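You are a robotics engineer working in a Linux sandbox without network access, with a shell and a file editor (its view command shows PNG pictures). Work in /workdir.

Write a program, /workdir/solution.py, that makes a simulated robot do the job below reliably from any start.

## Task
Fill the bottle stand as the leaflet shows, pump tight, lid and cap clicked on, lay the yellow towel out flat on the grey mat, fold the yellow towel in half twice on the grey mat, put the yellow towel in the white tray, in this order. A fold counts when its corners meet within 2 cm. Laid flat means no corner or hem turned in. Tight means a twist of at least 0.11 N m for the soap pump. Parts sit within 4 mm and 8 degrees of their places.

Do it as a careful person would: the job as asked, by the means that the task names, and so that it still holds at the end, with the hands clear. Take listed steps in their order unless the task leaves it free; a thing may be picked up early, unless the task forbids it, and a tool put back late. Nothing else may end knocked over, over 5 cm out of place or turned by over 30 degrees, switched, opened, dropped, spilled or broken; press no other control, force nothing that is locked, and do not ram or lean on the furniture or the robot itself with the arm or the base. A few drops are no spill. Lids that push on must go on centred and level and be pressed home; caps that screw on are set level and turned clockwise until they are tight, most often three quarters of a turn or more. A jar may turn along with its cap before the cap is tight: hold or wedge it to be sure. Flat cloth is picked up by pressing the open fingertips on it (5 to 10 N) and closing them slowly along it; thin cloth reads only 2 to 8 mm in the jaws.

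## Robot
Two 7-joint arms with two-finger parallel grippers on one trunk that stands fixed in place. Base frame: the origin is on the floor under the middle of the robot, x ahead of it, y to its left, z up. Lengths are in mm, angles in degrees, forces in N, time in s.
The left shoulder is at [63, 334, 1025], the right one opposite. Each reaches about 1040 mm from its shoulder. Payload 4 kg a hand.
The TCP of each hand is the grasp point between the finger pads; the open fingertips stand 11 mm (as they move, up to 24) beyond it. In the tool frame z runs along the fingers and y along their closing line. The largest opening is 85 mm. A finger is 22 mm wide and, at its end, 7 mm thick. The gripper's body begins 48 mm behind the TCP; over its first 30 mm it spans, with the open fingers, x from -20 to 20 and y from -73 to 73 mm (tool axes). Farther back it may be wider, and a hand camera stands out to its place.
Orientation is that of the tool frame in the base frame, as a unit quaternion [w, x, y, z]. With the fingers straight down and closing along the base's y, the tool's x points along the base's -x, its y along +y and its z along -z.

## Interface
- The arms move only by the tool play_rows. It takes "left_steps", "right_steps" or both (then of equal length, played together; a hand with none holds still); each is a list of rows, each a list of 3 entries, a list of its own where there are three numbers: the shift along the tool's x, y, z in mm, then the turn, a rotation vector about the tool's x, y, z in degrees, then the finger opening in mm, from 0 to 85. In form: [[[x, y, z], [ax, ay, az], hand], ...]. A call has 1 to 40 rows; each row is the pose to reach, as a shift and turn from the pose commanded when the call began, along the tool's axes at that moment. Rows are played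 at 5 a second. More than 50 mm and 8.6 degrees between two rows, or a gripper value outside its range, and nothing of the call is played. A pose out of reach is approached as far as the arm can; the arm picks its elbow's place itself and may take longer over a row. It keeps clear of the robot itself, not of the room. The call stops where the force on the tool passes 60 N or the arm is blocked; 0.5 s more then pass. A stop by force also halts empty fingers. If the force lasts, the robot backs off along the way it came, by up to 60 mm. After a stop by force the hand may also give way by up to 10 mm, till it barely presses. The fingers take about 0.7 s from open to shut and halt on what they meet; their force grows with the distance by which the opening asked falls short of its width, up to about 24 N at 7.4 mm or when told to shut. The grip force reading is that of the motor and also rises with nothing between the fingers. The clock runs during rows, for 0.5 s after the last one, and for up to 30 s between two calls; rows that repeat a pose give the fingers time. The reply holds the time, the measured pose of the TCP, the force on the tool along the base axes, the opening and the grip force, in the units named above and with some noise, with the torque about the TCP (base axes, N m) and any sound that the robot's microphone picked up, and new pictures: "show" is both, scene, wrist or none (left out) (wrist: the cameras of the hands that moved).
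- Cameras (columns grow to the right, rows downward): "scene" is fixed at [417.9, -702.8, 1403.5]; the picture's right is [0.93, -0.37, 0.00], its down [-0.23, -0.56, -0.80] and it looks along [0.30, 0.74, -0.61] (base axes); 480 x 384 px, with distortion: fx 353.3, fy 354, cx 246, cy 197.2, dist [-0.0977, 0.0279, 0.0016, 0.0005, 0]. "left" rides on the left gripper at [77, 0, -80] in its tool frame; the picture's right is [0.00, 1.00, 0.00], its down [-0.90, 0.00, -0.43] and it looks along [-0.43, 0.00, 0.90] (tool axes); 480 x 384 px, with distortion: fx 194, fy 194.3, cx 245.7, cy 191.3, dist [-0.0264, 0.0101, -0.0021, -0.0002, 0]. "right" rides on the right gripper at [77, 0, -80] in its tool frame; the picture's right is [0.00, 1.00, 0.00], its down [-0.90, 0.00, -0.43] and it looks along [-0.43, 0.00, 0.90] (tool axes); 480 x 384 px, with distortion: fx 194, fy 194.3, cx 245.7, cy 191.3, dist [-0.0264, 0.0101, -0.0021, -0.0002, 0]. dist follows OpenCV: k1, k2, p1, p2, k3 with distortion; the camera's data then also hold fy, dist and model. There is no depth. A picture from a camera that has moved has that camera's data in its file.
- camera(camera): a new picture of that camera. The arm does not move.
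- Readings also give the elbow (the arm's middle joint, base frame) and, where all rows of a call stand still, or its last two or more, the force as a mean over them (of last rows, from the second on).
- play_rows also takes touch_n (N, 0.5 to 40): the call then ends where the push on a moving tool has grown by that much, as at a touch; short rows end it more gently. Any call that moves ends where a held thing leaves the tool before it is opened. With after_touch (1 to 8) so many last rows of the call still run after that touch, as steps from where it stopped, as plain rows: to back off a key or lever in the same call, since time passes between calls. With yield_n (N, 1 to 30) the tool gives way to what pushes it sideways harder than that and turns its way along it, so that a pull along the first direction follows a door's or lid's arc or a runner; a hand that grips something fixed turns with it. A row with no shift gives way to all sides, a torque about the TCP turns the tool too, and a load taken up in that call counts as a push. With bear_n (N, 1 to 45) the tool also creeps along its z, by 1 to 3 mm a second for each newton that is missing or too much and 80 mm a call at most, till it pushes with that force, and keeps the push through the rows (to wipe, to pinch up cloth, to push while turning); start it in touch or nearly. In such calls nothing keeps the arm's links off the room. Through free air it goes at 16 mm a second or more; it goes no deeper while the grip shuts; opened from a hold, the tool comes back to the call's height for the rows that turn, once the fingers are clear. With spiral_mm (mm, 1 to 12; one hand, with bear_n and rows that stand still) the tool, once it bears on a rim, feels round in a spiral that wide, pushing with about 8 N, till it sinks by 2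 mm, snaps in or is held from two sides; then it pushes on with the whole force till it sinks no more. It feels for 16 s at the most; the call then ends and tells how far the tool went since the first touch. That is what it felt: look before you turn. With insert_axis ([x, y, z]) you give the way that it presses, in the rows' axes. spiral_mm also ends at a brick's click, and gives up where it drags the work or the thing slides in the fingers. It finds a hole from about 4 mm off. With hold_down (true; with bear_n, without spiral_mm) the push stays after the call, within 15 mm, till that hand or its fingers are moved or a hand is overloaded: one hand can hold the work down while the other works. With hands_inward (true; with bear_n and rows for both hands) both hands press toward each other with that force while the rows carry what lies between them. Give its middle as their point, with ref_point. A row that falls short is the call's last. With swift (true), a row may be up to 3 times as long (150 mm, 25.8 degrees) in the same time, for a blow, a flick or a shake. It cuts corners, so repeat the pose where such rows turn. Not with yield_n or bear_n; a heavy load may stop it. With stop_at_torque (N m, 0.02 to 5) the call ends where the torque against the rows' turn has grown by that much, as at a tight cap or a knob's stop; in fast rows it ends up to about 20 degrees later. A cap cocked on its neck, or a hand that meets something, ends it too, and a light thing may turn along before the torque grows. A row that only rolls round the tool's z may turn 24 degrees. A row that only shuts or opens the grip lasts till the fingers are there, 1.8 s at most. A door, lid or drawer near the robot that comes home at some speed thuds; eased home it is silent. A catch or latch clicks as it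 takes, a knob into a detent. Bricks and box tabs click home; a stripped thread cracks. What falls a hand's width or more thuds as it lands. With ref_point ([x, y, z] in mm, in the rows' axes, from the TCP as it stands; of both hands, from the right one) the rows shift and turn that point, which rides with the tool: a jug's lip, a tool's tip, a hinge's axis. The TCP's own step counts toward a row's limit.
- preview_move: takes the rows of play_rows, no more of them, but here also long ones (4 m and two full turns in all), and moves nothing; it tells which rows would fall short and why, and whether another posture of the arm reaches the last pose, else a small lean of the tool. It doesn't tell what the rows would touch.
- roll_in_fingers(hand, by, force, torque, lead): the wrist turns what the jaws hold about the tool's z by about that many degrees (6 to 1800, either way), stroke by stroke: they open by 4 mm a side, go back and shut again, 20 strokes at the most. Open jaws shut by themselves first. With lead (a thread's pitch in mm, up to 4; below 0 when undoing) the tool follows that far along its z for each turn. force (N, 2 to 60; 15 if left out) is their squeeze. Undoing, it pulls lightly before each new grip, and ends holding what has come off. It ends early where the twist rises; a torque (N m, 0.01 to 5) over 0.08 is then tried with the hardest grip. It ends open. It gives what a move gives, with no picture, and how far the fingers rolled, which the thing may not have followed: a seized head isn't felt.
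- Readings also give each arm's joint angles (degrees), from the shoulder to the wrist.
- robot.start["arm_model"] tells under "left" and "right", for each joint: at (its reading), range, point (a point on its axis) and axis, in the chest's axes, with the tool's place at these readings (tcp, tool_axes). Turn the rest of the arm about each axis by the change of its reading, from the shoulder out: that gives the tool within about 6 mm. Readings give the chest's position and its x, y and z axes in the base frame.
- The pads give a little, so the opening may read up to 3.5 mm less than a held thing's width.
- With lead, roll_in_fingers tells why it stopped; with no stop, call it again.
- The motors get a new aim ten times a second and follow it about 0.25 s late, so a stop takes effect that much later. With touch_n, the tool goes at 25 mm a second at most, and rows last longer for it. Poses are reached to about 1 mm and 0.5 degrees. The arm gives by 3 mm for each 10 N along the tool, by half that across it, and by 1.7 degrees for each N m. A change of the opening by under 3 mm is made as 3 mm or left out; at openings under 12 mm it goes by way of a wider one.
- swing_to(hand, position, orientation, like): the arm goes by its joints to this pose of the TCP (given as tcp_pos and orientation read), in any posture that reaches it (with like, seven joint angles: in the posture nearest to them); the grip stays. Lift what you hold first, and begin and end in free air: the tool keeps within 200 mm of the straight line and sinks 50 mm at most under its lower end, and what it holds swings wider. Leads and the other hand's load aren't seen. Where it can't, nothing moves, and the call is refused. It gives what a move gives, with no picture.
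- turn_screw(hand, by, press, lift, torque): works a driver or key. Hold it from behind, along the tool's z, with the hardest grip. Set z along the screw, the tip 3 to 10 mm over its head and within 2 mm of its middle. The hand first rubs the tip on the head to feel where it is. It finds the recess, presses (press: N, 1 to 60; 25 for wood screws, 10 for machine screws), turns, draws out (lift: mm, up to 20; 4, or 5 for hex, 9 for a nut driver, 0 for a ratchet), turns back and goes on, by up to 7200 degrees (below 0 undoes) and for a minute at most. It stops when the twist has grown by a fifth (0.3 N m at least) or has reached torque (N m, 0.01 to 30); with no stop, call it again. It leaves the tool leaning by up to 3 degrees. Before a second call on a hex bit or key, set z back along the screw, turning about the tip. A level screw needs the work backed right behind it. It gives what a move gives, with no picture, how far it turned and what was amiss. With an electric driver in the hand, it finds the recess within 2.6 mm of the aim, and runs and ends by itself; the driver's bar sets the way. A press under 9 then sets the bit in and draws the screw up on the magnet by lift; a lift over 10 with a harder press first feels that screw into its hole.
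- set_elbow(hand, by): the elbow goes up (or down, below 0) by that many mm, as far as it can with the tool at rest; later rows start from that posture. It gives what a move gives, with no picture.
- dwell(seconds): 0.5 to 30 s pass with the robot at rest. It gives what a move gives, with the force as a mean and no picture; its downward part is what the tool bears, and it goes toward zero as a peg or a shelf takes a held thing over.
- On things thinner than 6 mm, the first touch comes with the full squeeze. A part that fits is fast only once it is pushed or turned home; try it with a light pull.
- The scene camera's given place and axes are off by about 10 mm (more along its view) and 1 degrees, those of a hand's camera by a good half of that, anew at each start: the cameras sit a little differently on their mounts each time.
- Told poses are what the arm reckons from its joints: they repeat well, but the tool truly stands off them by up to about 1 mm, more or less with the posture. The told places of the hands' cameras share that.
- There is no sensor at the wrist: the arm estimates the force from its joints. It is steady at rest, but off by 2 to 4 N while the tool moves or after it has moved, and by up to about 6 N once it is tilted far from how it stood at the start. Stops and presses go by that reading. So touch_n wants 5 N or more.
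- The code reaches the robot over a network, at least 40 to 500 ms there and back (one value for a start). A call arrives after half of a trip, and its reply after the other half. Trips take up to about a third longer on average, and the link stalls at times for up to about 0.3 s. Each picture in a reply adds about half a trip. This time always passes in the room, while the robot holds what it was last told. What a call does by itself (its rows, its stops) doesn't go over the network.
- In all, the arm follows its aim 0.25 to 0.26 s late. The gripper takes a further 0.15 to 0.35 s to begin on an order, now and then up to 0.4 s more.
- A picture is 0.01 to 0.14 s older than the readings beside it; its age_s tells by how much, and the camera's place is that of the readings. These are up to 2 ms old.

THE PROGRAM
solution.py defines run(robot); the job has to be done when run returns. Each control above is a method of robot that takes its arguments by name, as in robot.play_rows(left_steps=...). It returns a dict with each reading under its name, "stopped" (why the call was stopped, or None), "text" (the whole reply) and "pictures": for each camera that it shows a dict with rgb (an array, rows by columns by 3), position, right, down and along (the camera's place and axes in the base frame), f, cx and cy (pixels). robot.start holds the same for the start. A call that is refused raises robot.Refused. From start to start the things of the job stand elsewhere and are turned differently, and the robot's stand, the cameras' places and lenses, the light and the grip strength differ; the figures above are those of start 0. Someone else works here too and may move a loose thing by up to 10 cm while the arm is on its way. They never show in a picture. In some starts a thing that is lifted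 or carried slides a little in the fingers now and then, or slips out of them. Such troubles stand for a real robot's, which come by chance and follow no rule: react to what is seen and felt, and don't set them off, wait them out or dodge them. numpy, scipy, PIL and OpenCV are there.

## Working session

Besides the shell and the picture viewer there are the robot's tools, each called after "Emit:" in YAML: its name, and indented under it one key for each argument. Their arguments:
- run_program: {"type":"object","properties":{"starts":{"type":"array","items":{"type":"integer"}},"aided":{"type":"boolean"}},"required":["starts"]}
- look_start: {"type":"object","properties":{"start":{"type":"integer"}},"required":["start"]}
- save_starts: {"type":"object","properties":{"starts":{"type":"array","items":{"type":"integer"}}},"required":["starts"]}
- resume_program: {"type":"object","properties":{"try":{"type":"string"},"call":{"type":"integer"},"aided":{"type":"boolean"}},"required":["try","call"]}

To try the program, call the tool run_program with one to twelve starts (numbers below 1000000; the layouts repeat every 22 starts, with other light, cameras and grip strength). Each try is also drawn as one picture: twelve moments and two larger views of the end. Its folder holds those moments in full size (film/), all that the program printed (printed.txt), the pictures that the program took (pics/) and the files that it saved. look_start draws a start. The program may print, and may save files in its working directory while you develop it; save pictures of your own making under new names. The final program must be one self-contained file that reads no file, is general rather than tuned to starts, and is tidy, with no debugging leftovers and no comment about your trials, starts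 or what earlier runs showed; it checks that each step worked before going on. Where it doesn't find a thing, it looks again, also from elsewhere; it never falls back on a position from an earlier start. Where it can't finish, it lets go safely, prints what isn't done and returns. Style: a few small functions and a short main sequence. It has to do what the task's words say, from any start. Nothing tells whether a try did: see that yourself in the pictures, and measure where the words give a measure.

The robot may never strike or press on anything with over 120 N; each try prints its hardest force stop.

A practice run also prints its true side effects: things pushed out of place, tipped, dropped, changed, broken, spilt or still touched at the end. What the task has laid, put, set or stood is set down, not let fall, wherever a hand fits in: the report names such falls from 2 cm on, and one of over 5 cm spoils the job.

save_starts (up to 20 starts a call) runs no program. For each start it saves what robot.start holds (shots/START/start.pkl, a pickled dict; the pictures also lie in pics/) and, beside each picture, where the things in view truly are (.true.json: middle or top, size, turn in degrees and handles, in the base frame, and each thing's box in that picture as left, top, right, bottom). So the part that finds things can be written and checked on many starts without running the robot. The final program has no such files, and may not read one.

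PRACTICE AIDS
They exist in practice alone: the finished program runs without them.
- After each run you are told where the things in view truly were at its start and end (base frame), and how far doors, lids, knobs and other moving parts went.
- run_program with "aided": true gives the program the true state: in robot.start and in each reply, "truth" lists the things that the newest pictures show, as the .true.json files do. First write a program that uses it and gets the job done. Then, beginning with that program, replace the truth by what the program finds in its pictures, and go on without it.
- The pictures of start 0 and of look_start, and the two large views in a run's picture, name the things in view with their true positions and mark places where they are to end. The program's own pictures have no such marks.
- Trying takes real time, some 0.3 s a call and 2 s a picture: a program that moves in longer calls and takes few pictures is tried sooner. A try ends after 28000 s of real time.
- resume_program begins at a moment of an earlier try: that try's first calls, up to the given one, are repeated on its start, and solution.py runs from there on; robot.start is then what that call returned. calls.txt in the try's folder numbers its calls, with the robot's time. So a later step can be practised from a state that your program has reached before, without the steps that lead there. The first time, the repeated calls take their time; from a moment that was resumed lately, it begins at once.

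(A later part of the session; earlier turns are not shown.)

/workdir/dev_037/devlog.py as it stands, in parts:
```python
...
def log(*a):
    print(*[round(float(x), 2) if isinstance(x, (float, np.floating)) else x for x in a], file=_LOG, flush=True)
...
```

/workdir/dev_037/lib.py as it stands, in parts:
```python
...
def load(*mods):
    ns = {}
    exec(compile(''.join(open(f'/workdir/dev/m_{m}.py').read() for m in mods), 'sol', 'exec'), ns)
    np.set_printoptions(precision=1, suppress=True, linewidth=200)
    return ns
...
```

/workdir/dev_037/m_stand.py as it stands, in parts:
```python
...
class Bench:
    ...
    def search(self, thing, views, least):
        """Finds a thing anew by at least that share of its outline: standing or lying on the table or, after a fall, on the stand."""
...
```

View /tmp/z.png

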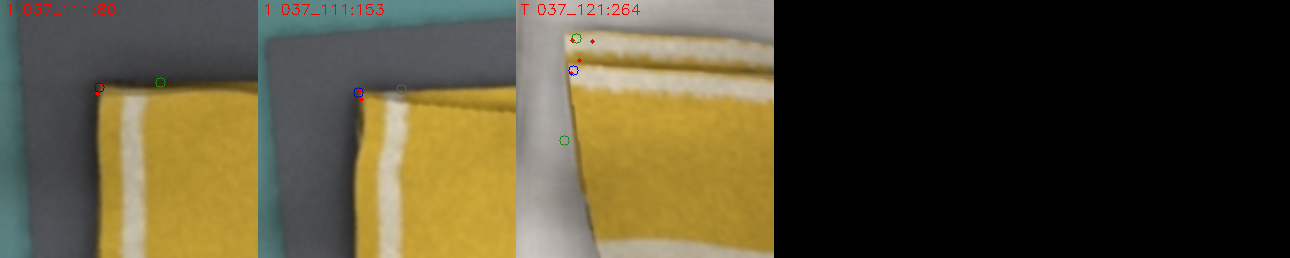

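```bash
cd /workdir; grep -h "^F[SQT] " runs/037_start*/log.txt | python3 -c "
import sys,json,numpy as np
S=[];T=[]
for l in sys.stdin:
    d=json.loads(l[3:])
    if d['before']: 
        x=(np.array(d['after'])-np.array(d['before']))[1:,:2]; print(l[1],d['n'],x.tolist())
" | sed 's/, /,/g' | paste - - ; grep -n "PLAN slide\|PLAN tray\|^PINCH\|^HELD" runs/037_start116/log.txt | tail -22 | head -8| cut -c1-140; grep -n "SEEN\|TROUBLE\|PLAN [st]" runs/037_start117/log.txt | grep -B3 "turned in" | cut -c1-150; cat tools/zoom.py | head -30
```

```text
S 105 [[1,-1],[1,-1],[-2,3]]	T 124 [[-3,-2],[-2,-1],[-2,-4]]
S 420 [[0,1],[0,0],[-2,2]]	T 439 [[-2,-5],[-1,-4],[-3,0]]
S 189 [[0,0],[0,-1],[-2,2]]	T 204 [[14,-5],[17,-3],[20,-6]]
S 114 [[0,-1],[-3,1],[-5,6]]	T 133 [[-4,2],[-1,0],[-3,5]]
S 340 [[1,0],[0,0],[-3,3]]	T 355 [[-4,1],[-3,1],[-6,8]]
S 249 [[0,0],[0,-1],[-1,1]]	T 264 [[-3,-7],[-7,-4],[-10,-2]]
S 162 [[1,0],[-1,0],[-2,2]]	T 177 [[-2,-6],[-5,-2],[-6,-1]]
S 436 [[0,0],[0,-1],[1,-4]]	T 455 [[-4,-7],[-6,-4],[-9,1]]
S 125 [[0,0],[0,-1],[-1,0]]	T 139 [[-11,5],[-13,8],[-21,11]]
S 369 [[-1,-1],[-1,-1],[0,0]]	T 383 [[-4,3],[-6,7],[-12,11]]
286:PINCH {'right': 7.1}
288:HELD {'right': (5.6, [1.0, -1.0, 6.3])}
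303:PINCH {'left': 4.1}
317:PINCH {'left': 7.7}
319:HELD {'left': (6.8, [-1.8, -1.0, 10.7])}
333:PINCH {'left': 6.0}
335:HELD {'left': (6.0, [-1.1, 0.2, 1.1])}
353:PINCH {'left': 4.1, 'right': 4.4}
265:SEEN 200 0.28 0.26 [[879, -84], [878, -95], [879, -99], [885, -88]] [(0.89, 142), (0.88, 7), (0.86, 153), (0.83, 204)]
270:PLAN slide 0.3 left -30 24 116 -1.0 [20, 16, 14, 10, 10, 10]
281:SEEN 212 0.28 0.26 [[822, 75], [833, 75], [836, 77], [821, 83]] [(0.83, 143), (0.81, 155), (0.66, 209), (0.65, 8)]
282:TROUBLE a corner of the folded towel is turned in
--
463:SEEN 342 0.26 0.25 [[854, -83], [843, -78], [846, -70], [855, -79]] [(0.93, 4), (0.73, 136), (0.55, 203), (0.43, 150)]
468:PLAN slide 0.34 left -30 16 115 -1.0 [14, 12, 12, 10, 10, 10]
479:SEEN 354 0.26 0.25 [[840, 66], [834, 55], [822, 62], [833, 69]] [(0.83, 3), (0.67, 141), (0.66, 205), (0.57, 147)]
480:TROUBLE a corner of the folded towel is turned in
import sys,pickle,cv2,numpy as np
# zoom.py out cols half size RUN start:pic ...   crops round the towel's true centre
out,cols,half,size,run=sys.argv[1],int(sys.argv[2]),float(sys.argv[3]),int(sys.argv[4]),sys.argv[5]
import glob
tiles=[]
for a in sys.argv[6:]:
    s,n=a.split(':'); f=glob.glob(f'runs/{run}_start{s}/v/{int(n):03d}_*.pkl')[0]
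    d=pickle.load(open(f,'rb')); p=d['pic']; t=[t for t in d['truth'] if 'towel' in t['name']]
    c=np.array(t[0]['centre'] if t else (715,90,750.)); A=np.array([p[k] for k in ('right','down','along')])
    l=A@(c-np.array(p['position'])); px=np.array([p['cx'],p['cy']])+p['f']*l[:2]/l[2]; h=half/l[2]*p['f']
    M=np.array([[size/2/h,0,size/2-px[0]*size/2/h],[0,size/2/h,size*0.375-px[1]*size/2/h]])
    im=cv2.warpAffine(np.ascontiguousarray(p['rgb'][...,::-1]),M,(size,size*3//4),flags=cv2.INTER_CUBIC)
    cv2.putText(im,a,(4,14),0,0.5,(0,0,255),1); tiles.append(im)
while len(tiles)%cols: tiles.append(np.zeros_like(tiles[0]))
cv2.imwrite(out,np.vstack([np.hstack(tiles[i:i+cols]) for i in range(0,len(tiles),cols)]))
```

```bash
cd /workdir; grep -v "^#" runs/037_start128/log.txt | cut -c1-190 | head -60; sed -n 283,410p dev/m_stand.py
```

```text
TOUCH 743.32 [ 0.1 -0.1  1. ] [ 500.4 -513.2  738.4]
CONFIRM bottle stand 0.87 [-0.1 -0.5  0. ] [-0.  -0.  -0.1]
SEARCH soap bottle 0.82 [ 873.7 -207.1  739.3] [92.9 37.   0. ] [ -0.  -0. 100.]
SEARCH freshener jar 0.78 [722.  -87.5 739.3] [100.    1.5   0. ] [ -0.   0. 100.]
SEARCH gargle bottle 0.73 [ 629.7 -300.5  739.3] [99.9  4.4  0. ] [ -0.   0. 100.]
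SEARCH dosing cap 0.87 [ 584.8 -250.1  739.3] [100.   -1.6  -0. ] [  0.  -0. 100.]
SEARCH vented lid 0.72 [ 549.6 -177.7  739.3] [99.3 11.6 -0. ] [  0.   0. 100.]
SEARCH soap pump 0.81 [ 656.8 -105.5  755.5] [65.1 70.8 27.3] [-73.1  68.1  -2.3]
SEARCH pump holder 0.70 [ 681.2 -191.5  739.3] [95.2 30.8  0. ] [ -0.  -0. 100.]
CONFIRM bottle stand 0.82 [-1.  -0.3  0. ] [ 0.  -0.   0.1]
TRUTH inspect bottle stand err [ 1.5 -0.2 -0.7] yaw 0.03 true [759.0, -316.0, 753.0] -135.0 0
CONFIRM freshener jar 0.86 [-0.1 -1.  -0. ] [-0.  -0.   0.9]
TRUTH inspect freshener jar err [ 1.  -0.5 -0.5] yaw -5.21 true [721.0, -88.0, 767.0] 125.0 0
PLAN freshener jar 0.80 direct 0.80 now 0.80 seat 0.80 bottle stand 0 pick [-71.  -70.4  -0. ] [   0.   -0. -100.] put [ 86.6 -50.    0. ] [   0.    0. -100.]
UNMOVED freshener jar 0.91 [ 0.3  0.8 -0. ]
GRIP freshener jar 54.1 38.4 [0.2 0.4 0.2] [0.5 0.3 1.3]
SLIDE freshener jar 0.60 [-0.   0.   0.3]
TRUTH held freshener jar err [-0.3 -1.  -1. ] yaw -5.3 true [758.0, -317.0, 806.0] -130.0 0
UNMOVED bottle stand 0.84 [-1.3 -0.3  0. ]
INSERT freshener jar [-0.1 -0.6  0.1] [-0.2 -0.4  0.1] [0.6 0.1 0.9]
CONFIRM freshener jar 0.88 [ 2.  -0.1 -0. ] [-0.   0.  -0.3]
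CONFIRM bottle stand 0.77 [1.5 0.  0. ] [ 0. -0.  0.]
TRUTH inspect freshener jar err [ 1.3 -1.  -0.5] yaw 0.71 true [758.0, -318.0, 773.0] -130.0 0
PLAN freshener jar 0.80 direct 0.80 now 0.80 seat 0.80 bottle stand 0 pick [ 77.4 -63.3   0. ] [   0.    0. -100.] put [ 70.8 -70.7   0. ] [   0.    0. -100.]
UNMOVED freshener jar 0.81 [-1.7  0.1 -0. ]
GRIP freshener jar 52.9 38.1 [-2.   0.4  2.5] [-0.4 -0.   1.3]
SLIDE freshener jar 0.48 [-0.   0.   6.5]
TRUTH held freshener jar err [ 1.2 -2.5 -1.4] yaw 0.2 true [758.0, -316.0, 806.0] -135.0 0
UNMOVED bottle stand 0.84 [-1.6  0.5  0. ]
INSERT freshener jar [ 0.1 -0.5  6.5] [-0.2  0.1  0.2] [ 0.6 -0.7  2.1]
PRESS freshener jar [ 0.2 -0.4  6.4] [-1.1 -0.7  6.1]
CONFIRM freshener jar 0.86 [-0.2  2.2 -0. ] [-0.  -0.  -3.1]
CONFIRM bottle stand 0.86 [1.6 0.1 0. ] [ 0. -0.  0.]
TRUTH inspect freshener jar err [ 1.4  1.1 -0.5] yaw 0.93 true [756.0, -317.0, 773.0] -135.0 0
CONFIRM bottle stand 0.81 [ 0.2 -0.4  0. ] [ 0. -0. -0.]
TRUTH inspect bottle stand err [ 1.9 -0.2 -0.7] yaw 0.04 true [759.0, -316.0, 753.0] -135.0 0
CONFIRM gargle bottle 0.74 [ 0.   0.1 -0. ] [ 0.  -0.   6.6]
TRUTH inspect gargle bottle err [ 1.7 -0.4 -1. ] yaw 0.14 true [628.0, -300.0, 784.0] -141.0 0
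PLAN gargle bottle 0.80 direct 0.80 now 0.80 seat 0.80 bottle stand 0 pick [ 99.5 -10.2   0. ] [   0.   -0. -100.] put [100.    0.1   0. ] [   0.    0. -100.]
UNMOVED gargle bottle 0.73 [-1.3 -0.8 -0. ]
GRIP gargle bottle 41.1 38.5 [1.9 0.9 1.4] [-0.1  0.5  0.2]
SLIDE gargle bottle 0.21 [ 0.  -0.   2.4]
TRUTH held gargle bottle err [ 1.7 -1.  -1.7] yaw -0.13 true [711.0, -364.0, 825.0] -135.0 0
UNMOVED bottle stand 0.78 [-1.7 -0.8  0. ]
INSERT gargle bottle [ 0.4 -0.2  2.3] [-0.3  0.   0.3] [1.1 1.2 1.4]
PRESS gargle bottle [ 0.5 -0.3  2.3] [-0.9  1.   7. ]
CONFIRM gargle bottle 0.81 [-0.5  0.2 -0. ] [-0.   0.  -5.5]
CONFIRM bottle stand 0.77 [1.6 1.1 0. ] [ 0. -0. -0.]
TRUTH inspect gargle bottle err [ 1.4 -0.9 -1. ] yaw 0.58 true [709.0, -365.0, 790.0] -135.0 0
CONFIRM bottle stand 0.74 [-0.2 -0.4  0. ] [ 0.  -0.  -0.1]
TRUTH inspect bottle stand err [ 1.6 -0.3 -0.7] yaw -0.02 true [759.0, -316.0, 753.0] -135.0 0
CONFIRM soap bottle 0.89 [-2. -1. -0.] [ 0.  -0.  -0.5]
TRUTH inspect soap bottle err [ 1.7 -0.1 -0.2] yaw 0.25 true [870.0, -208.0, 791.0] 21.0 0
PLAN soap bottle 0.54 direct -1.00 now 0.74 seat 0.76 None 0 pick [79.  30.7 53. ] [ 49.4  19.2 -84.8] put [ -0.  -84.8  53. ] [ -0.  -53.  -84.8]
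UNMOVED soap bottle 0.97 [-1.  -1.1  0. ]
GRIP soap bottle 52.0 38.3 [-0.5  0.   2.5] [ 0.7 -0.1  0.9]
CONFIRM soap bottle 0.98 [ 2.1 -1.3 -0. ] [ 0.  -0.  -1.6]
TRUTH inspect soap bottle err [ 1.3 -0.4 -0.2] yaw -0.56 true [610.0, -529.0, 795.0] -91.0 0
PLAN soap bottle 0.76 direct 0.76 now 0.80 seat 0.76 bottle stand 0 pick [ 2.6 93.9 34.2] [  0.9  34.2 -94. ] put [66.5 66.4 34.2] [ 24.2  24.2 -94. ]
UNMOVED soap bottle 0.99 [ 0.6 -1.   0. ]
    def follow_hand(self, part):
        part.p, part.R = self.hand.p + self.hand.R @ self.hold[0], self.hand.R @ self.hold[1]

    def tool_for(self, p, R):
        """The pose of the tool that has the held part at this one."""
        axes = R @ self.hold[1].T
        return p - axes @ self.hold[0], axes

    def pick(self, part, grasp):
        hand, rig, (place, axes, width, _) = self.hand, self.rig, grasp
        p, R = part.place(place), part.R @ axes
        start = p - RUN_IN * R[:, 2]
        over = start + max(0, part.points()[:, 2].max() + 12 - hand_points(start, R, width + SPARE)[:, 2].min()) * UP
        rig.fly(hand, over, hand.within_reach(over, R), 85, self.table + HEADROOM + 30)
        self.check_unmoved(part, photograph(hand))
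        rig.follow({hand: [(q, hand.within_reach(q, R), width + SPARE) for q in (over, over, start, start)]}, step=15)
        rig.go(hand, start, R)
        if rig.feel(hand, p, 8.0) > 3:
            raise Trouble(f"the fingers met something at the {part.name}")
        rig.go(hand, opening=0)
        log('GRIP', part.name, hand.read('width'), hand.read('grip_force'), hand.read('ft_force'), hand.pose()[0] - p)
        if abs(hand.read("width") - width + 0.5) > 3:
            raise Trouble(f"the fingers missed the {part.name}")
        p, R = hand.p, hand.R
        middle = (part.at(0, 0, place[2]) - p) @ R
        self.hold = (part.p - p) @ R - (0, middle[1], 0), R.T @ part.R

    def carry(self, part, p, R):
        """Takes the held part to a pose, nowhere higher than it must go to clear the table and the other things."""
        hand, obstacles, goal = self.hand, self.obstacles(part), self.tool_for(p, R)

        def clear(place, axes):
            axes = hand.within_reach(place, axes)
            load, points = part.moved(place + axes @ self.hold[0], axes @ self.hold[1]), hand_points(place, axes, hand.read("width"))
            return (min(load.points()[:, 2].min() - 10, points[:, 2].min()) > self.table + 6
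                    and all(min(body.gap(points), gap_between(body, load)) > 9 for body in obstacles if body.gap(place) < 200))

        at, turned = hand.line((hand.p, hand.R), goal)
        poses = [at(share) for share in np.linspace(0, 1, 2 + int(max(norm(goal[0] - hand.p) / 20, turned / 5)))]
        heights = [next((z for z in hand.p[2] + np.arange(6, 300, 8) if clear(at_height(q, z), axes)), hand.p[2] + 300) for q, axes in poses]
        way = [(at_height(q, z), axes) for (q, axes), z in zip(poses, ndimage.maximum_filter1d(heights, 3))]
        self.rig.follow({hand: [(q, hand.within_reach(q, axes), None) for q, axes in way] + [(*goal, None)] * 2}, step=25)
        self.follow_hand(part)

    def let_go(self):
        hand, self.hold = self.hand, None
        self.rig.go(hand, opening=min(85, hand.read("width") + SPARE))
        clear = hand.p - RUN_IN * hand.R[:, 2]
        way = chain([hand.p, clear, at_height(clear, max(clear[2] + 20, self.table + HEADROOM + 30))], 4)
        self.rig.follow({hand: [(p, hand.within_reach(p, hand.R), None) for p in way]})

    def set_down(self, part, p, R):
        """Puts the held part on a free place."""
        self.carry(part, p + 18 * UP, R)
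        self.rig.feel(self.hand, self.hand.p - 24 * UP)
        part.p, part.R = p, R
        self.let_go()

    def sight_slide(self, part):
        """Sees how far the part has slid in the fingers; gives the view."""
        self.follow_hand(part)
        view, twin = photograph(self.hand), part.moved(part.p, part.R)
        seen = fit(twin, [view], [0.01, 0.01, 6, 0.01, 0.01, 0.01], self.others(part), (14, 6, 3))[0]
        log('SLIDE', part.name, f'{seen:.2f}', twin.p - part.p); report(self.rig.robot, self, 'held', [part])
        if seen > 0.15:
            part.p, self.hold = twin.p, ((twin.p - self.hand.p) @ self.hand.R, self.hold[1])
        return view

    def insert(self, part, seat, R):
        """Lowers the held part into or onto its base, hopping about where it meets the rim."""
        hand, rig, base = self.hand, self.rig, seat.base
        self.carry(part, place_of(seat) + (seat.entry + 14) * UP, R)
        base.p = self.check_unmoved(base, self.sight_slide(part)).p
        p, height = place_of(seat), seat.entry + 9
        for hop in HOPS:
            rig.follow({hand: [(at_height(hand.p, hand.p[2] + 3 * bool(hop.any())), None, None),
                               (*self.tool_for(p + hop + height * UP, R), None)]}, step=10)
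            rig.go(hand, *self.tool_for(p + hop + (height - 1) * UP, R))
            rig.feel(hand, hand.p - (height + 8) * UP)
            self.follow_hand(part)
            log('INSERT', part.name, part.p - p, turn_of(part.R @ R.T), hand.read('ft_force'))
            if part.p[2] > p[2] + 2:
                rig.press(hand, 8)
                self.follow_hand(part)
                log('PRESS', part.name, part.p - p, hand.read('ft_force'))
            if part.p[2] > p[2] + seat.slack and not hop.any():
                self.sight_slide(part)
            if part.p[2] < p[2] + seat.slack:
                part.p, part.R = at_height(part.p, p[2]), R
                return self.let_go()
            height = part.p[2] - p[2] + 9
        rig.go(hand, *self.tool_for(at_height(part.p, p[2] + seat.entry + 14), R), step=10)
        raise Trouble(f"the {part.name} does not go home")

    def park(self, part, rested):
        """Frees the hand after a mishap; a part that it still holds is put down as it rested before."""
        if self.hold:
            self.rig.play({self.hand: [(self.hand.p, self.hand.R, 0)] * 5})
        if not self.hold or self.hand.read("width") < 2:
            self.let_go()
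        elif part is self.pump and rested[2, 2] > 0.9:
            self.insert(part, self.rack, rested)
        else:
            hold = [(-self.hold[0] @ self.hold[1], self.hold[1].T, self.hand.read("width"), 0)]
            self.set_down(part, *max(self.stopovers(part, rested), key=lambda pose: self.rates(part, hold, *pose, 30)[0]))

    def bring(self, part):
        """Takes a part to its seat, by way of the mat if need be, till it is seen to sit there."""
        self.inspect(self.seats[part].base)
        for _ in range(9):
            self.inspect(part)
            if self.sits(part):
                return self.done.add(part)
            before = part.p, part.R
            grasp, p, R, seat = self.plan(part)
            try:
                self.pick(part, grasp)
                if seat:
                    self.insert(part, seat, R)
                else:
                    self.set_down(part, p, R)
            except Trouble as trouble:
                print(f"Trying again: {trouble}.")
                log('TROUBLE', trouble)
                part.p, part.R = before
                with suppress(Trouble):
                    self.park(part, before[1])
                part.p = None
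```

```bash
cd /workdir; n=$(grep -n "UNMOVED soap bottle 0.99" runs/037_start128/log.txt | head -1 | cut -d: -f1); tail -n +$n runs/037_start128/log.txt | grep -v "^#" | cut -c1-150 | awk 'NR<=9 || (NR>=26 && NR<=52)'; tail -n +$n runs/037_start128/log.txt | grep "^#" | head -12 | cut -c1-200; sed -n 218,226p dev/m_stand.py; sed -n 140,160p dev/m_stand.py
```

```text
UNMOVED soap bottle 0.99 [ 0.6 -1.   0. ]
GRIP soap bottle 52.0 38.8 [ 1.1 -0.2  0.5] [0.5 0.1 0. ]
SLIDE soap bottle 0.58 [ 0.  -0.  -4.2]
TRUTH held soap bottle err [ 0.3 -0.2 -1.4] yaw -0.01 true [806.0, -271.0, 832.0] -135.0 1
INSERT soap bottle [-0.5 -0.1 13.7] [-0.2  0.1 -0. ] [ 0.8 -0.1 -2.5]
PRESS soap bottle [-0.1 -0.2 14. ] [-2.9 -1.3  5.6]
SLIDE soap bottle 0.36 [-0.  -0.   1.3]
TRUTH held soap bottle err [ 0.4 -0.5 -5.2] yaw 0.08 true [806.0, -270.0, 816.0] -135.0 0
INSERT soap bottle [ 4.3  2.  17.2] [ 0.4 -0.4 -0.5] [ 0.5  0.3 -0.5]
PRESS soap bottle [-4.6  2.4 19.5] [-2.6 -0.9  5.1]
INSERT soap bottle [-2.5 -2.  19.4] [ 0.   0.1 -0.2] [-0.2  1.2  1.1]
PRESS soap bottle [-2.4 -2.2 19.3] [-1.9  0.7  5.6]
INSERT soap bottle [ 1.6 -3.5 19.7] [-0.2  0.2 -0.1] [ 0.9  1.  -1.2]
PRESS soap bottle [ 1.8 -3.5 19.6] [-2.2  0.5  5.5]
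INSERT soap bottle [ 2.8 -1.2 20.2] [-0.2  0.4  0.1] [ 1.2  0.8 -1.5]
PRESS soap bottle [ 2.9 -1.1 20. ] [-2.2  0.2  5.2]
TROUBLE the soap bottle does not go home
CONFIRM bottle stand 0.83 [-2.6 -3.3  0. ] [-0.  -0.   0.9]
SEARCH soap bottle 0.87 [ 593.3 -510.8  768.8] [   1.5    0.8 -100. ] [29.1 95.7  1.2]
CONFIRM dosing cap 0.87 [-0.1 -0.5 -0. ] [-0.  -0.   0.3]
CONFIRM vented lid 0.74 [-0.1 -0.5 -0. ] [-0.   0.   1.3]
CONFIRM soap pump 0.84 [ 0.  -0.4 -0.6] [ 0.6 -0.4  0.3]
CONFIRM pump holder 0.70 [-0.1 -0.6 -0. ] [ 0.  -0.  19.1]
CONFIRM soap bottle 0.79 [-0.1  0.3 -1. ] [-0.1  0.6 -0. ]
TRUTH inspect soap bottle err [ 5.3 12.8 -1.8] yaw 157.06 true [603.0, -474.0, 770.0] -84.0 90
PLAN soap bottle 0.48 direct -1.00 now 0.80 seat -1.00 None 0 pick [ 25.5  83.2 -49.3] [-14.2 -47.3 -87. ] put [ -0.  -50.   86.6] [ -0.  -86.6 -50. ]
UNMOVED soap bottle 0.99 [-0.6 -2.   0. ]
GRIP soap bottle 52.0 38.8 [1.7 0.3 4.1] [ 0.2 -0.3  0.5]
CONFIRM soap bottle 0.39 [2.6 1.1 0. ] [-0.  -0.  -0.2]
TRUTH inspect soap bottle err [ 1.8  0.  -0.2] yaw 179.82 true [610.0, -527.0, 795.0] -90.0 180
PLAN soap bottle 0.76 direct 0.76 now 0.80 seat 0.76 bottle stand 0 pick [ -0.3 -94.   34.2] [ -0.1 -34.2 -94. ] put [65.4 67.5 34.2] [ 23.8  24.6 -94
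UNMOVED soap bottle 0.50 [1.9 0.3 0. ]
GRIP soap bottle 56.8 37.0 [1.1 1.4 1.2] [-0.2 -0.2  0. ]
TROUBLE the fingers missed the soap bottle
CONFIRM bottle stand 0.82 [ 0.2 -0.1  0. ] [-0.  -0.  -0.1]
SEARCH soap bottle 0.59 [ 612.8 -528.1  743.3] [100.   -0.4   0. ] [ -0.   0. 100.]
#136 t=297.8 rt=463 play_rows {} | r n=5 p=[610.3, -544.2, 851.0] w=68.3 gf=0.1 F=[1.2, 1.1, -0.4] Tz=0.21 q=[-50, 66, -55, 56, 30, 80, 98]
#137 t=298.8 rt=464 play_rows {} | r n=1 p=[611.2, -544.0, 851.6] w=68.3 gf=0.0 F=[1.1, 1.0, -0.3] Tz=0.23 q=[-50, 66, -55, 56, 30, 80, 98]
#138 t=301.2 rt=467 play_rows {'touch_n': 8.0} | r n=8 p=[611.6, -532.2, 816.8] w=68.3 gf=0.1 F=[1.3, -0.8, 0.8] Tz=0.32 q=[-49, 68, -54, 60, 30, 75, 97]
#139 t=303.3 rt=470 play_rows {} | r n=1 p=[611.7, -531.6, 817.7] w=52.0 gf=38.8 F=[1.1, -0.2, 0.5] Tz=0.25 q=[-49, 68, -54, 60, 30, 76, 97]
#140 t=309.2 rt=487 play_rows {} | r n=25 p=[804.6, -272.6, 853.5] w=52.0 gf=38.8 F=[1.2, 1.1, -2.9] Tz=0.29 q=[-14, 66, -42, 44, 27, 62, 35]
#141 t=None rt=489 camera {'camera': 'right'}
#142 t=311.0 rt=493 play_rows {} | r n=2 p=[805.7, -271.6, 853.0] w=52.0 gf=38.9 F=[1.2, 1.0, -2.0] Tz=0.38 q=[-14, 67, -42, 43, 26, 63, 35]
#143 t=312.0 rt=495 play_rows {} | r n=1 p=[804.8, -272.2, 852.4] w=52.0 gf=38.5 F=[1.3, 0.7, -2.8] Tz=0.32 q=[-14, 66, -41, 43, 27, 63, 35]
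#144 t=313.9 rt=499 play_rows {'touch_n': 6.0} | r n=8 p=[804.7, -271.8, 837.7] w=52.0 gf=38.9 F=[0.8, -0.1, -2.5] Tz=0.28 q=[-14, 67, -41, 44, 27, 61, 35] >> stopped in row 5 (right hand): the force 
#145 t=315.5 rt=503 play_rows {'bear_n': 8, 'insert_axis': [-0.34, 0.01, 0.94]} | r n=4 p=[804.9, -272.1, 837.9] w=52.0 gf=38.7 F=[-2.9, -1.3, 5.6] Tz=0.37 q=[-14, 67, -41, 44, 26, 61, 35]
#146 t=None rt=505 camera {'camera': 'right'}
#147 t=317.2 rt=508 play_rows {} | r n=2 p=[805.4, -271.4, 837.6] w=52.0 gf=38.8 F=[-3.2, -0.6, -3.0] Tz=0.21 q=[-13, 68, -41, 43, 26, 63, 35]
        raise Trouble(f"the {thing.name} is not to be seen")

    def sits(self, part):
        """Whether a part is on its seat, level and the right way round."""
        facing = heading(part.R[:, 0]) - heading(self.stand.R[:, 0])
        return (norm(part.p - self.seat_of(part)) < 7 and angle_between(part.R[:, 2], UP) < 8
                and (part in (self.pump, self.cap) or min(abs(wrap(facing - a)) for a in self.seats[part].turns) < 4.5))

    # Planning
    def confirm(self, thing, views):
        """Fits a thing near where it was; tells whether it is there."""
        p, R = thing.p, thing.R
        seen = fit(thing, views, STANDING if thing.R[2, 2] > 0.9999 and thing is not self.pump else LOOSE, self.others(thing))[0]
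        log('CONFIRM', thing.name, f'{seen:.2f}', thing.p - p, turn_of(thing.R @ R.T))
        if seen < 0.3 or norm(thing.p - p) > 12:
            thing.p, thing.R = p, R
            return False
        return True

    def check_unmoved(self, thing, view):
        """Makes sure that a view does not gainsay where a thing is thought to be; tells where it shows it."""
        twin, others = thing.moved(thing.p, thing.R), self.others(thing)
        if sum(len(outline(twin, solid, view, others)[0]) for solid in twin.solids) < 30:
            return thing
        seen = fit(twin, [view], STANDING, others)[0]
        log('UNMOVED', thing.name, f'{seen:.2f}', twin.p - thing.p)
        if seen < 0.25 or norm(twin.p - thing.p) > 6.5:
            raise Trouble(f"the {thing.name} has moved")
        return twin if seen > 0.6 and norm(twin.p - thing.p) < 3.5 else thing
```

```bash
cd /workdir; n=$(grep -n "UNMOVED soap bottle 0.99" runs/037_start128/log.txt | head -1 | cut -d: -f1); tail -n +$n runs/037_start128/log.txt | grep  "^INSERT\|^PRESS" | head -26 | cut -c1-80 | sed 's/soap bottle//' | paste - -; m=$(grep -n "does not go home" runs/037_start128/log.txt | head -1 | cut -d: -f1); sed -n "$((m-2)),$((m+8))p" runs/037_start128/log.txt | cut -c1-170; ls runs/037_start128/v | tr '\n' ' ' | cut -c1-900; python3 - <<'EOF'
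import pickle,cv2,numpy as np,glob
T=[]
for n in (141,146):
    d=pickle.load(open(glob.glob(f'/workdir/runs/037_start128/v/{n:03d}_*')[0],'rb')); T.append(d['pic']['rgb'][...,::-1])
    print([(t['name'],t.get('centre'),t.get('yaw'),t.get('tilt')) for t in d['truth'] if t['name'] in('soap bottle','bottle stand','freshener jar')])
cv2.imwrite('/tmp/z.png',cv2.resize(np.hstack(T),None,fx=1.5,fy=1.5,interpolation=cv2.INTER_CUBIC))
EOF
```

```text
INSERT  [-0.5 -0.1 13.7] [-0.2  0.1 -0. ] [ 0.8 -0.1 -2.5]	PRESS  [-0.1 -0.2 14. ] [-2.9 -1.3  5.6]
INSERT  [ 4.3  2.  17.2] [ 0.4 -0.4 -0.5] [ 0.5  0.3 -0.5]	PRESS  [ 3.9  2.1 16.9] [-1.   0.1  6.4]
INSERT  [ 0.4  2.7 17. ] [-0.2  0.1  0.1] [ 0.8  0.6 -2.9]	PRESS  [ 2.4  3.4 16.7] [ 0.1 -0.8  5.8]
INSERT  [-3.  -0.3 19.6] [-0.5  0.5  0.1] [ 1.3 -2.   0.3]	PRESS  [-2.9 -0.2 19.6] [-1.3 -3.   5.1]
INSERT  [-1.8  0.9 19.7] [ 0.4 -0.1  0.1] [-0.3 -1.5  1.4]	PRESS  [-1.6  0.8 19.6] [-3.  -2.2  5.8]
INSERT  [ 0.6 -1.5 19.6] [ 0.2  0.1 -0.6] [-1.6  1.  -1.3]	PRESS  [ 0.8 -1.5 19.4] [-6.8  1.5  5.5]
INSERT  [ 1.3 -1.9 20.4] [-0.1  0.6 -0.2] [-1.3  0.7  0.3]	PRESS  [ 1.4 -2.2 19.9] [-6.9  0.7  5.7]
INSERT  [ 3.4  2.  20.1] [-0.  -0.2 -0. ] [-0.9 -0.2 -1.1]	PRESS  [ 3.3  2.2 19.7] [-3.9 -0.7  5.7]
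INSERT  [-2.1  3.8 19.8] [-0.1 -0.1 -0. ] [ 2.  -0.5 -0.7]	PRESS  [-2.3  3.7 19.6] [ 1.6 -0.5  5.5]
INSERT  [-5.   2.4 19.7] [0.3 0.3 0.3] [ 0.  -0.5 -0.5]	PRESS  [-4.6  2.4 19.5] [-2.6 -0.9  5.1]
INSERT  [-2.5 -2.  19.4] [ 0.   0.1 -0.2] [-0.2  1.2  1.1]	PRESS  [-2.4 -2.2 19.3] [-1.9  0.7  5.6]
INSERT  [ 1.6 -3.5 19.7] [-0.2  0.2 -0.1] [ 0.9  1.  -1.2]	PRESS  [ 1.8 -3.5 19.6] [-2.2  0.5  5.5]
INSERT  [ 2.8 -1.2 20.2] [-0.2  0.4  0.1] [ 1.2  0.8 -1.5]	PRESS  [ 2.9 -1.1 20. ] [-2.2  0.2  5.2]
PRESS soap bottle [ 2.9 -1.1 20. ] [-2.2  0.2  5.2]
#195 t=384.4 rt=712 play_rows {} | r n=2 p=[808.5, -272.7, 849.9] w=52.0 gf=39.0 F=[2.9, -0.1, -3.1] Tz=0.1 q=[-12, 67, -37, 41, 22, 64, 37]
TROUBLE the soap bottle does not go home
#196 t=386.2 rt=717 play_rows {} | r n=5 p=[808.6, -272.8, 850.2] w=52.0 gf=38.7 F=[2.6, -0.1, -2.8] Tz=0.13 q=[-12, 67, -37, 41, 22, 64, 37]
#197 t=391.9 rt=732 play_rows {} | r n=24 p=[607.6, -530.0, 837.6] w=52.0 gf=38.2 F=[2.0, 1.6, -2.4] Tz=0.32 q=[-48, 64, -49, 59, 25, 77, 100]
#198 t=393.8 rt=737 play_rows {'touch_n': 6.0} | r n=5 p=[608.0, -529.4, 813.4] w=52.0 gf=38.3 F=[1.6, 2.0, -1.3] Tz=0.11 q=[-48, 66, -50, 60, 27, 75, 100]
#199 t=395.2 rt=739 play_rows {} | r n=1 p=[608.0, -529.4, 813.6] w=68.9 gf=0.0 F=[2.2, 1.4, 0.5] Tz=0.11 q=[-48, 66, -50, 60, 27, 75, 100]
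#200 t=397.6 rt=743 play_rows {} | r n=8 p=[607.9, -541.7, 924.7] w=68.9 gf=0.0 F=[2.5, -0.6, -1.5] Tz=0.06 q=[-47, 60, -51, 50, 23, 89, 101]
#201 t=400.8 rt=748 play_rows {'swift': True} | r n=9 p=[588.3, -234.3, 1014.2] w=85.2 gf=0.0 F=[1.5, 0.1, 0.2] Tz=0.1 q=[29, 24, 28, 86, -15, 59, 13]
#202 t=None rt=750 camera {'camera': 'right'}
#203 t=404.4 rt=754 play_rows {'swift': True} | r n=8 p=[648.1, -391.5, 919.9] w=85.2 gf=0.1 F=[2.1, -0.3, 1.3] Tz=0.48 q=[-44, 52, -39, 72, -9, 62, 92]
004_right.pkl 006_right.pkl 008_right.pkl 010_right.pkl 012_right.pkl 018_right.pkl 020_right.pkl 022_right.pkl 024_right.pkl 026_right.pkl 028_right.pkl 030_right.pkl 032_right.pkl 034_right.pkl 036_right.pkl 042_right.pkl 049_right.pkl 051_right.pkl 053_right.pkl 055_right.pkl 061_right.pkl 069_right.pkl 071_right.pkl 073_right.pkl 075_right.pkl 077_right.pkl 079_right.pkl 081_right.pkl 083_right.pkl 085_right.pkl 087_right.pkl 093_right.pkl 101_right.pkl 103_right.pkl 105_right.pkl 107_right.pkl 109_right.pkl 111_right.pkl 113_right.pkl 115_right.pkl 117_right.pkl 119_right.pkl 129_right.pkl 131_right.pkl 133_right.pkl 135_right.pkl 141_right.pkl 146_right.pkl 202_right.pkl 204_right.pkl 206_right.pkl 208_right.pkl 210_right.pkl 212_right.pkl 214_right.pkl 224_right.pkl 226_right.pkl 228_right.pkl 230_right.pkl 238_right.pkl 240_right.pkl 242_right.pkl 244_right.pkl 246_right.pkl 248_
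[('soap bottle', [806.0, -271.0, 832.0], -135.0, 1), ('freshener jar', [756.0, -317.0, 773.0], -135.0, 0), ('bottle stand', [759.0, -316.0, 753.0], -135.0, 0)]
[('soap bottle', [806.0, -270.0, 816.0], -135.0, 0), ('freshener jar', [756.0, -317.0, 773.0], -135.0, 0), ('bottle stand', [759.0, -316.0, 753.0], -135.0, 0)]
```

View /tmp/z.png

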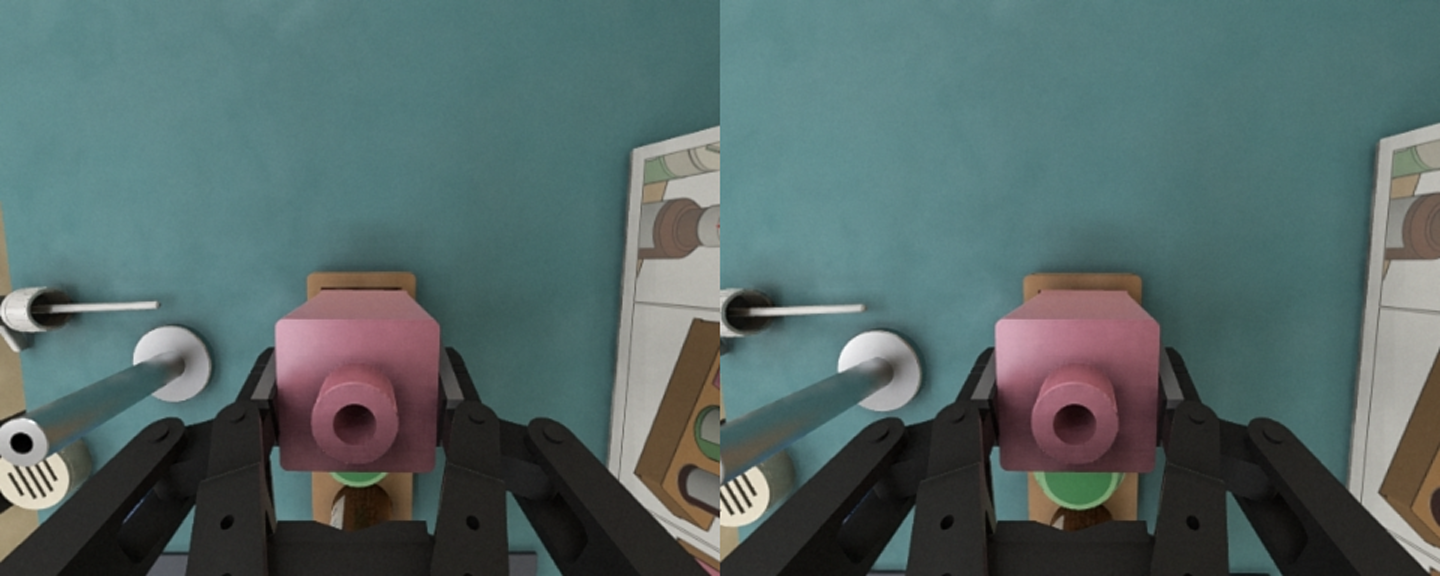

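```bash
cd /workdir; python3 - <<'EOF'
import glob,re,collections
C=collections.defaultdict(list)
for p in sorted(glob.glob('/workdir/runs/0[12]*_start*/log.txt')+glob.glob('/workdir/runs/03*_start*/log.txt')):
    run=p.split('/')[-2]; cur=None;n=0; first=None
    if int(run[:3])<14: continue
    for l in list(open(p))+['GRIP x']:
        if l.startswith('GRIP'):
            if n: C[cur].append((n,run,first))
            n=0
        if l.startswith('INSERT'):
            cur=' '.join(l.split()[1:3]); n+=1
            if n==1: first=re.search(r'\[.*?\]',l).group(0)
for k,v in C.items(): print(k,len(v),[x for x in v if x[0]>1])
EOF
```

```text
freshener jar 38 []
gargle bottle 35 [(2, '016_start0', '[ 0.2 -0.6 19.9]'), (4, '036_start108', '[ 0.1  0.5 19.1]')]
soap bottle 31 [(2, '016_start0', '[ 1.2 -0.3 19.8]'), (5, '021_start34', '[ 0.2 -0.6 18.1]'), (13, '037_start128', '[-0.5 -0.1 13.7]')]
soap pump 47 [(2, '015_start4', '[ 0.7  0.1 16.5]'), (5, '022_start1', '[ 0.4  0.4 92.7]'), (13, '022_start34', '[ 0.7  0.4 34.1]'), (6, '036_start102', '[-0.4  0.5 92.7]'), (4, '036_start104', '[ 0.1 -0.6 93.3]'), (6, '036_start105', '[-0.3  1.  91. ]'), (2, '036_start105', '[-0.8  0.6 85.9]'), (6, '036_start110', '[ 0.4  0.2 94.6]'), (3, '036_start115', '[-0.7  0.6 93. ]'), (13, '037_start128', '[ 0.6 -1.1 86.5]')]
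vented lid 22 [(4, '037_start128', '[-0.2 -0.8  3.8]')]
dosing cap 19 [(3, '036_start101', '[ 0.6  0.7 19.8]')]
```

```bash
cd /workdir; sed -n 94,158p dev/m_view.py; sed -n 16,77p dev/m_things.py; sed -n 161,218p dev/m_stand.py
```

```text
def outline(body, solid, view, others):
    """Points of a solid, in its own axes, that the view should see on the body's outline, and their tangents."""
    pixels = view.project(body.place(solid.points))
    ring = cv2.convexHull(pixels.astype(np.float32), returnPoints=False)[:, 0]
    ring = np.r_[ring, ring[0]]
    run = np.r_[0, np.cumsum(norm(np.diff(pixels[ring], axis=0)))]
    ticks = np.linspace(0, run[-1], int(np.clip(run[-1] / 2.5, 8, 120)), endpoint=False) + 1
    points, ahead = (np.stack([np.interp(ticks + shift, run, c) for c in solid.points[ring].T], -1) for shift in (0, 0.3))
    eye = body.local(view.position)
    keep = view.shows(body.place(points), others)
    for other in body.solids:
        if other is not solid:
            keep &= ~other.meets(eye, 2 * points - eye if other.colour is solid.colour else points, 0.7)
    return points[keep], unit(ahead - points)[keep]


def find_edges(view, points, tangents, reach, test):
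    """Near each point of an outline, the pixel where the inner colour ends, the outward direction, and whether it does."""
    pixels = view.project(points)
    along = unit(view.project(points + 0.1 * tangents) - pixels)
    outward = np.stack([along[:, 1], -along[:, 0]], -1)
    offsets = np.arange(-reach - 2.5, reach + 2.75, 0.5)
    profile = sum(view.read(pixels[:, None] + offsets[:, None] * outward[:, None] + shift * along[:, None])
                  for shift in (-1, 0, 1)) / 3
    like = test(profile)
    steps = norm(profile[:, 6:-2] - profile[:, 2:-6])
    ends = like[:, 1:-7] & ~like[:, 8:]
    peaks = ends[:, 1:-1] & (steps[:, 1:-1] >= np.maximum(steps[:, :-2], steps[:, 2:]))
    best = (peaks * steps[:, 1:-1] / (1 + (offsets[5:-5] / reach) ** 2)).argmax(1)
    before, peak, after = (steps[np.arange(len(best)), best + k] for k in range(3))
    offset = offsets[best + 5] + 0.25 * (after - before) / np.maximum(2 * peak - before - after, 1e-6)
    return pixels + offset[:, None] * outward, outward, peaks.any(1)


def fit(body, views, spread, others=(), reaches=(6, 3, 2)):
    """Moves a body till its outline lies on edges; tells how much of it does, and the error of the camera's mount.

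    The spread tells how far it may be off: shift and turn in the base frame, then, if wanted, those of the mount.
    """
    spread, values = np.array(spread, float), np.zeros(len(spread))
    p, R = body.p, body.R

    def pose(values):
        body.p, body.R = p + values[:3], turn(values[3:6]) @ R
        for view in views if len(values) > 6 else []:
            view.mounted(values[6:])

    def gaps(values):
        pose(values)
        return np.concatenate([[]] + [((view.project(body.place(points[good])) - pixels[good]) * outward[good]).sum(1)
                                      for view, points, pixels, outward, good in edges])

    for reach in reaches:
        edges = []
        for view, solid in product(views, body.solids):
            points, tangents = outline(body, solid, view, others)
            if len(points):
                edges.append((view, points, *find_edges(view, body.place(points), tangents @ body.R.T, reach, solid.colour)))
        values = least_squares(lambda v: np.r_[gaps(v), v / spread], values, loss="cauchy", f_scale=max(0.5, reach / 4),
                               x_scale=spread, max_nfev=8).x
    return (abs(gaps(values)) < 1).sum() / max(20, sum(len(points) for _, points, *_ in edges)), values[6:]


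    def upright(self):
        return self.R[2, 2] > 0.99

    def rests(self, floor, tilt=0):
        """The ways in which it may rest on a floor at that tilt, as axes and height."""
        turns = range(0, 360, 10 if tilt > 45 else 30) if tilt else range(0, 360 // self.sides, 6) if self.sides else [0]
        rolls = [-105, 105] if tilt and self.sides == 1 else [0]
        ways = [turn(azimuth * UP) @ turn([0, tilt, 0]) @ turn(roll * UP) for azimuth, roll in product(turns, rolls)]
        return [(R, floor - self.moved(np.zeros(3), R).points()[:, 2].min()) for R in ways]


def correlate(image, kernel):
    """Slides a centred kernel, of which only a part may be filled, over a map."""
    middle = len(kernel) // 2
    rows, columns = (slice(min(middle, used.min()), max(middle, used.max()) + 1) for used in np.nonzero(kernel))
    return cv2.filter2D(image.astype(np.float32), -1, kernel[rows, columns].astype(np.float32),
                        anchor=(middle - columns.start, middle - rows.start), borderType=cv2.BORDER_CONSTANT)


def spot(thing, views, grid, rests, others, count=4):
    """The likeliest poses of a thing, judged by its colours on a map at the heights of its solids."""
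    pitch = norm(grid[1, 0] - grid[0, 0])
    reach = pitch * np.ceil((norm(thing.moved(np.zeros(3), rests[0][0]).points()[:, :2]).max() + 4 * pitch) / pitch)
    window = frame(np.zeros(3), heading(grid[1, 0] - grid[0, 0])).grid(reach, pitch)
    maps, scores = {}, []
    for R, z in rests:
        body, score = thing.moved(z * UP, R), 0.0
        for solid in thing.solids:
            height = round(body.place(solid.points.mean(0))[2] / 3) * 3
            if (height, solid.colour) not in maps:
                maps[height, solid.colour] = agreed(views, grid * (1, 1, 0) + height * UP, solid.colour)
            local = body.local(window + height * UP)
            gap = solid.gap(local)
            inside = gap < max(0.0, gap.min() + pitch / 2)
            around = (gap < 4 * pitch) & (np.min([other.gap(local) for other in thing.solids], 0) > 2 * pitch)
            kernel = inside / inside.sum() - 0.7 * around / max(1, around.sum())
            score = score + correlate(maps[height, solid.colour], kernel) / len(thing.solids)
        scores.append(score)
    best, which, poses = np.max(scores, 0), np.argmax(scores, 0), []
    while len(poses) < count and best.max() > 0.15:
        cell = np.unravel_index(best.argmax(), best.shape)
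        R, z = rests[which[cell]]
        middle = thing.moved(at_height(grid[cell], z), R).place(thing.solids[0].points.mean(0))
        if all(other.gap(middle) > 0 for other in others):
            poses.append((at_height(grid[cell], z), R))
        best[norm(grid - grid[cell]) < 20] = 0
    return poses


def find(thing, views, grid, rests, others, spread, reaches=(8, 3, 2)):
    """Puts a thing's model where the views show it best; tells how much of its outline they show."""
    best = 0.0, None, thing.R
    for thing.p, thing.R in spot(thing, views, grid, rests, others):
        seen = fit(thing, views, spread, others, reaches)[0]
        if seen > best[0]:
            best = seen, thing.p, thing.R
        if best[0] > 0.6:
            break
    _, thing.p, thing.R = best
    return best[0]


    def search(self, thing, views, least):
        """Finds a thing anew by at least that share of its outline: standing or lying on the table or, after a fall, on the stand."""
        grid = frame(self.stand.at(-110, 0), 0).grid(400, 4.0)
        choices = [(self.table, 0, STANDING)]
        if thing in self.seats:
            seat, top = self.seat_of(thing)[2] if self.seats[thing].base.p is not None else self.table, self.table + 26
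            choices += [(self.table + 5, 90, LOOSE), (seat, 0, LOOSE), (top, 0, LOOSE), (seat, 22, LOOSE), (top, 90, LOOSE)]
        if thing is self.pump:
            choices[:2] = choices[1], (self.table + 10, 0, [3, 3, 3, 1, 1, 8])
        best, others = (least, None, thing.R), self.obstacles(thing, thing is self.pump and self.holder)
        for floor, tilt, spread in choices:
            seen = find(thing, views, grid, thing.rests(floor, tilt), others, spread)
            best = max(best, (seen, thing.p, thing.R), key=lambda found: found[0])
            if seen > 0.5:
                break
        seen, thing.p, thing.R = best
        if thing.p is not None and thing.p[2] < self.table + 1 and abs(self.mat.local(thing.p)[:2]).max() < MAT_SIZE / 2:
            thing.p = at_height(thing.p, self.mat.p[2])
        log('SEARCH', thing.name, f'{seen:.2f}', thing.p, thing.R[:, 0] * 100, thing.R[:, 2] * 100)

    def survey(self):
        """Finds all things, looking from more places while one is missing."""
        views, middle = [], self.stand.at(-110, 40)
        for least, places in ((0.5, [(0, 0, 0, 70, 370), (0, 0, 60, 180, 290), (0, 0, -60, 180, 290)]),
                              (0.28, [(0, 160, 0, 40, 300), (0, -160, 0, 40, 300), (80, 0, 0, 20, 300)])):
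            views += [self.look(middle + self.stand.R @ (ahead, left, 0), *way) for ahead, left, *way in places]
            before = self.stand.moved(self.stand.p, self.stand.R)
            if not self.confirm(self.stand, views):
                find_stand(self.stand, self.hand, self.mat, views, self.others(self.stand))
            for thing in self.things[1:]:
                if thing in self.done:
                    thing.p, thing.R = self.stand.place(before.local(thing.p)), self.stand.R @ before.R.T @ thing.R
                elif thing is self.holder and self.pump.p is not None and self.pump.upright() and self.pump.p[2] < self.table + 95:
                    thing.p = at_height(self.pump.p, self.table)
                elif thing.p is None or not self.confirm(thing, views):
                    self.search(thing, views, least)
            if len(self.others()) == len(self.things):
                return

    def inspect(self, thing):
        """Takes a close look at a thing from three sides and finds its front; near its seat, sees to its base too."""
        for _ in range(3):
            if thing.p is not None:
                views = [self.look(thing.points().mean(0), side, 150, 200) for side in (-100, 0, 100)]
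                near = thing in self.seats and norm(thing.p - self.seat_of(thing)) < 15
                if self.confirm(thing, views):
                    if near:
                        self.confirm(self.seats[thing].base, views)
                    if thing.label:
                        turn_to_label(thing, views, self.others(thing))
                    elif thing is self.lid:
                        turn_to_slots(thing, views)
                    elif thing is self.pump and thing.upright():
                        turn_to_nozzle(thing, views)
                    report(self.rig.robot, self, 'inspect', [thing])
                    return
            self.survey()
        raise Trouble(f"the {thing.name} is not to be seen")
```

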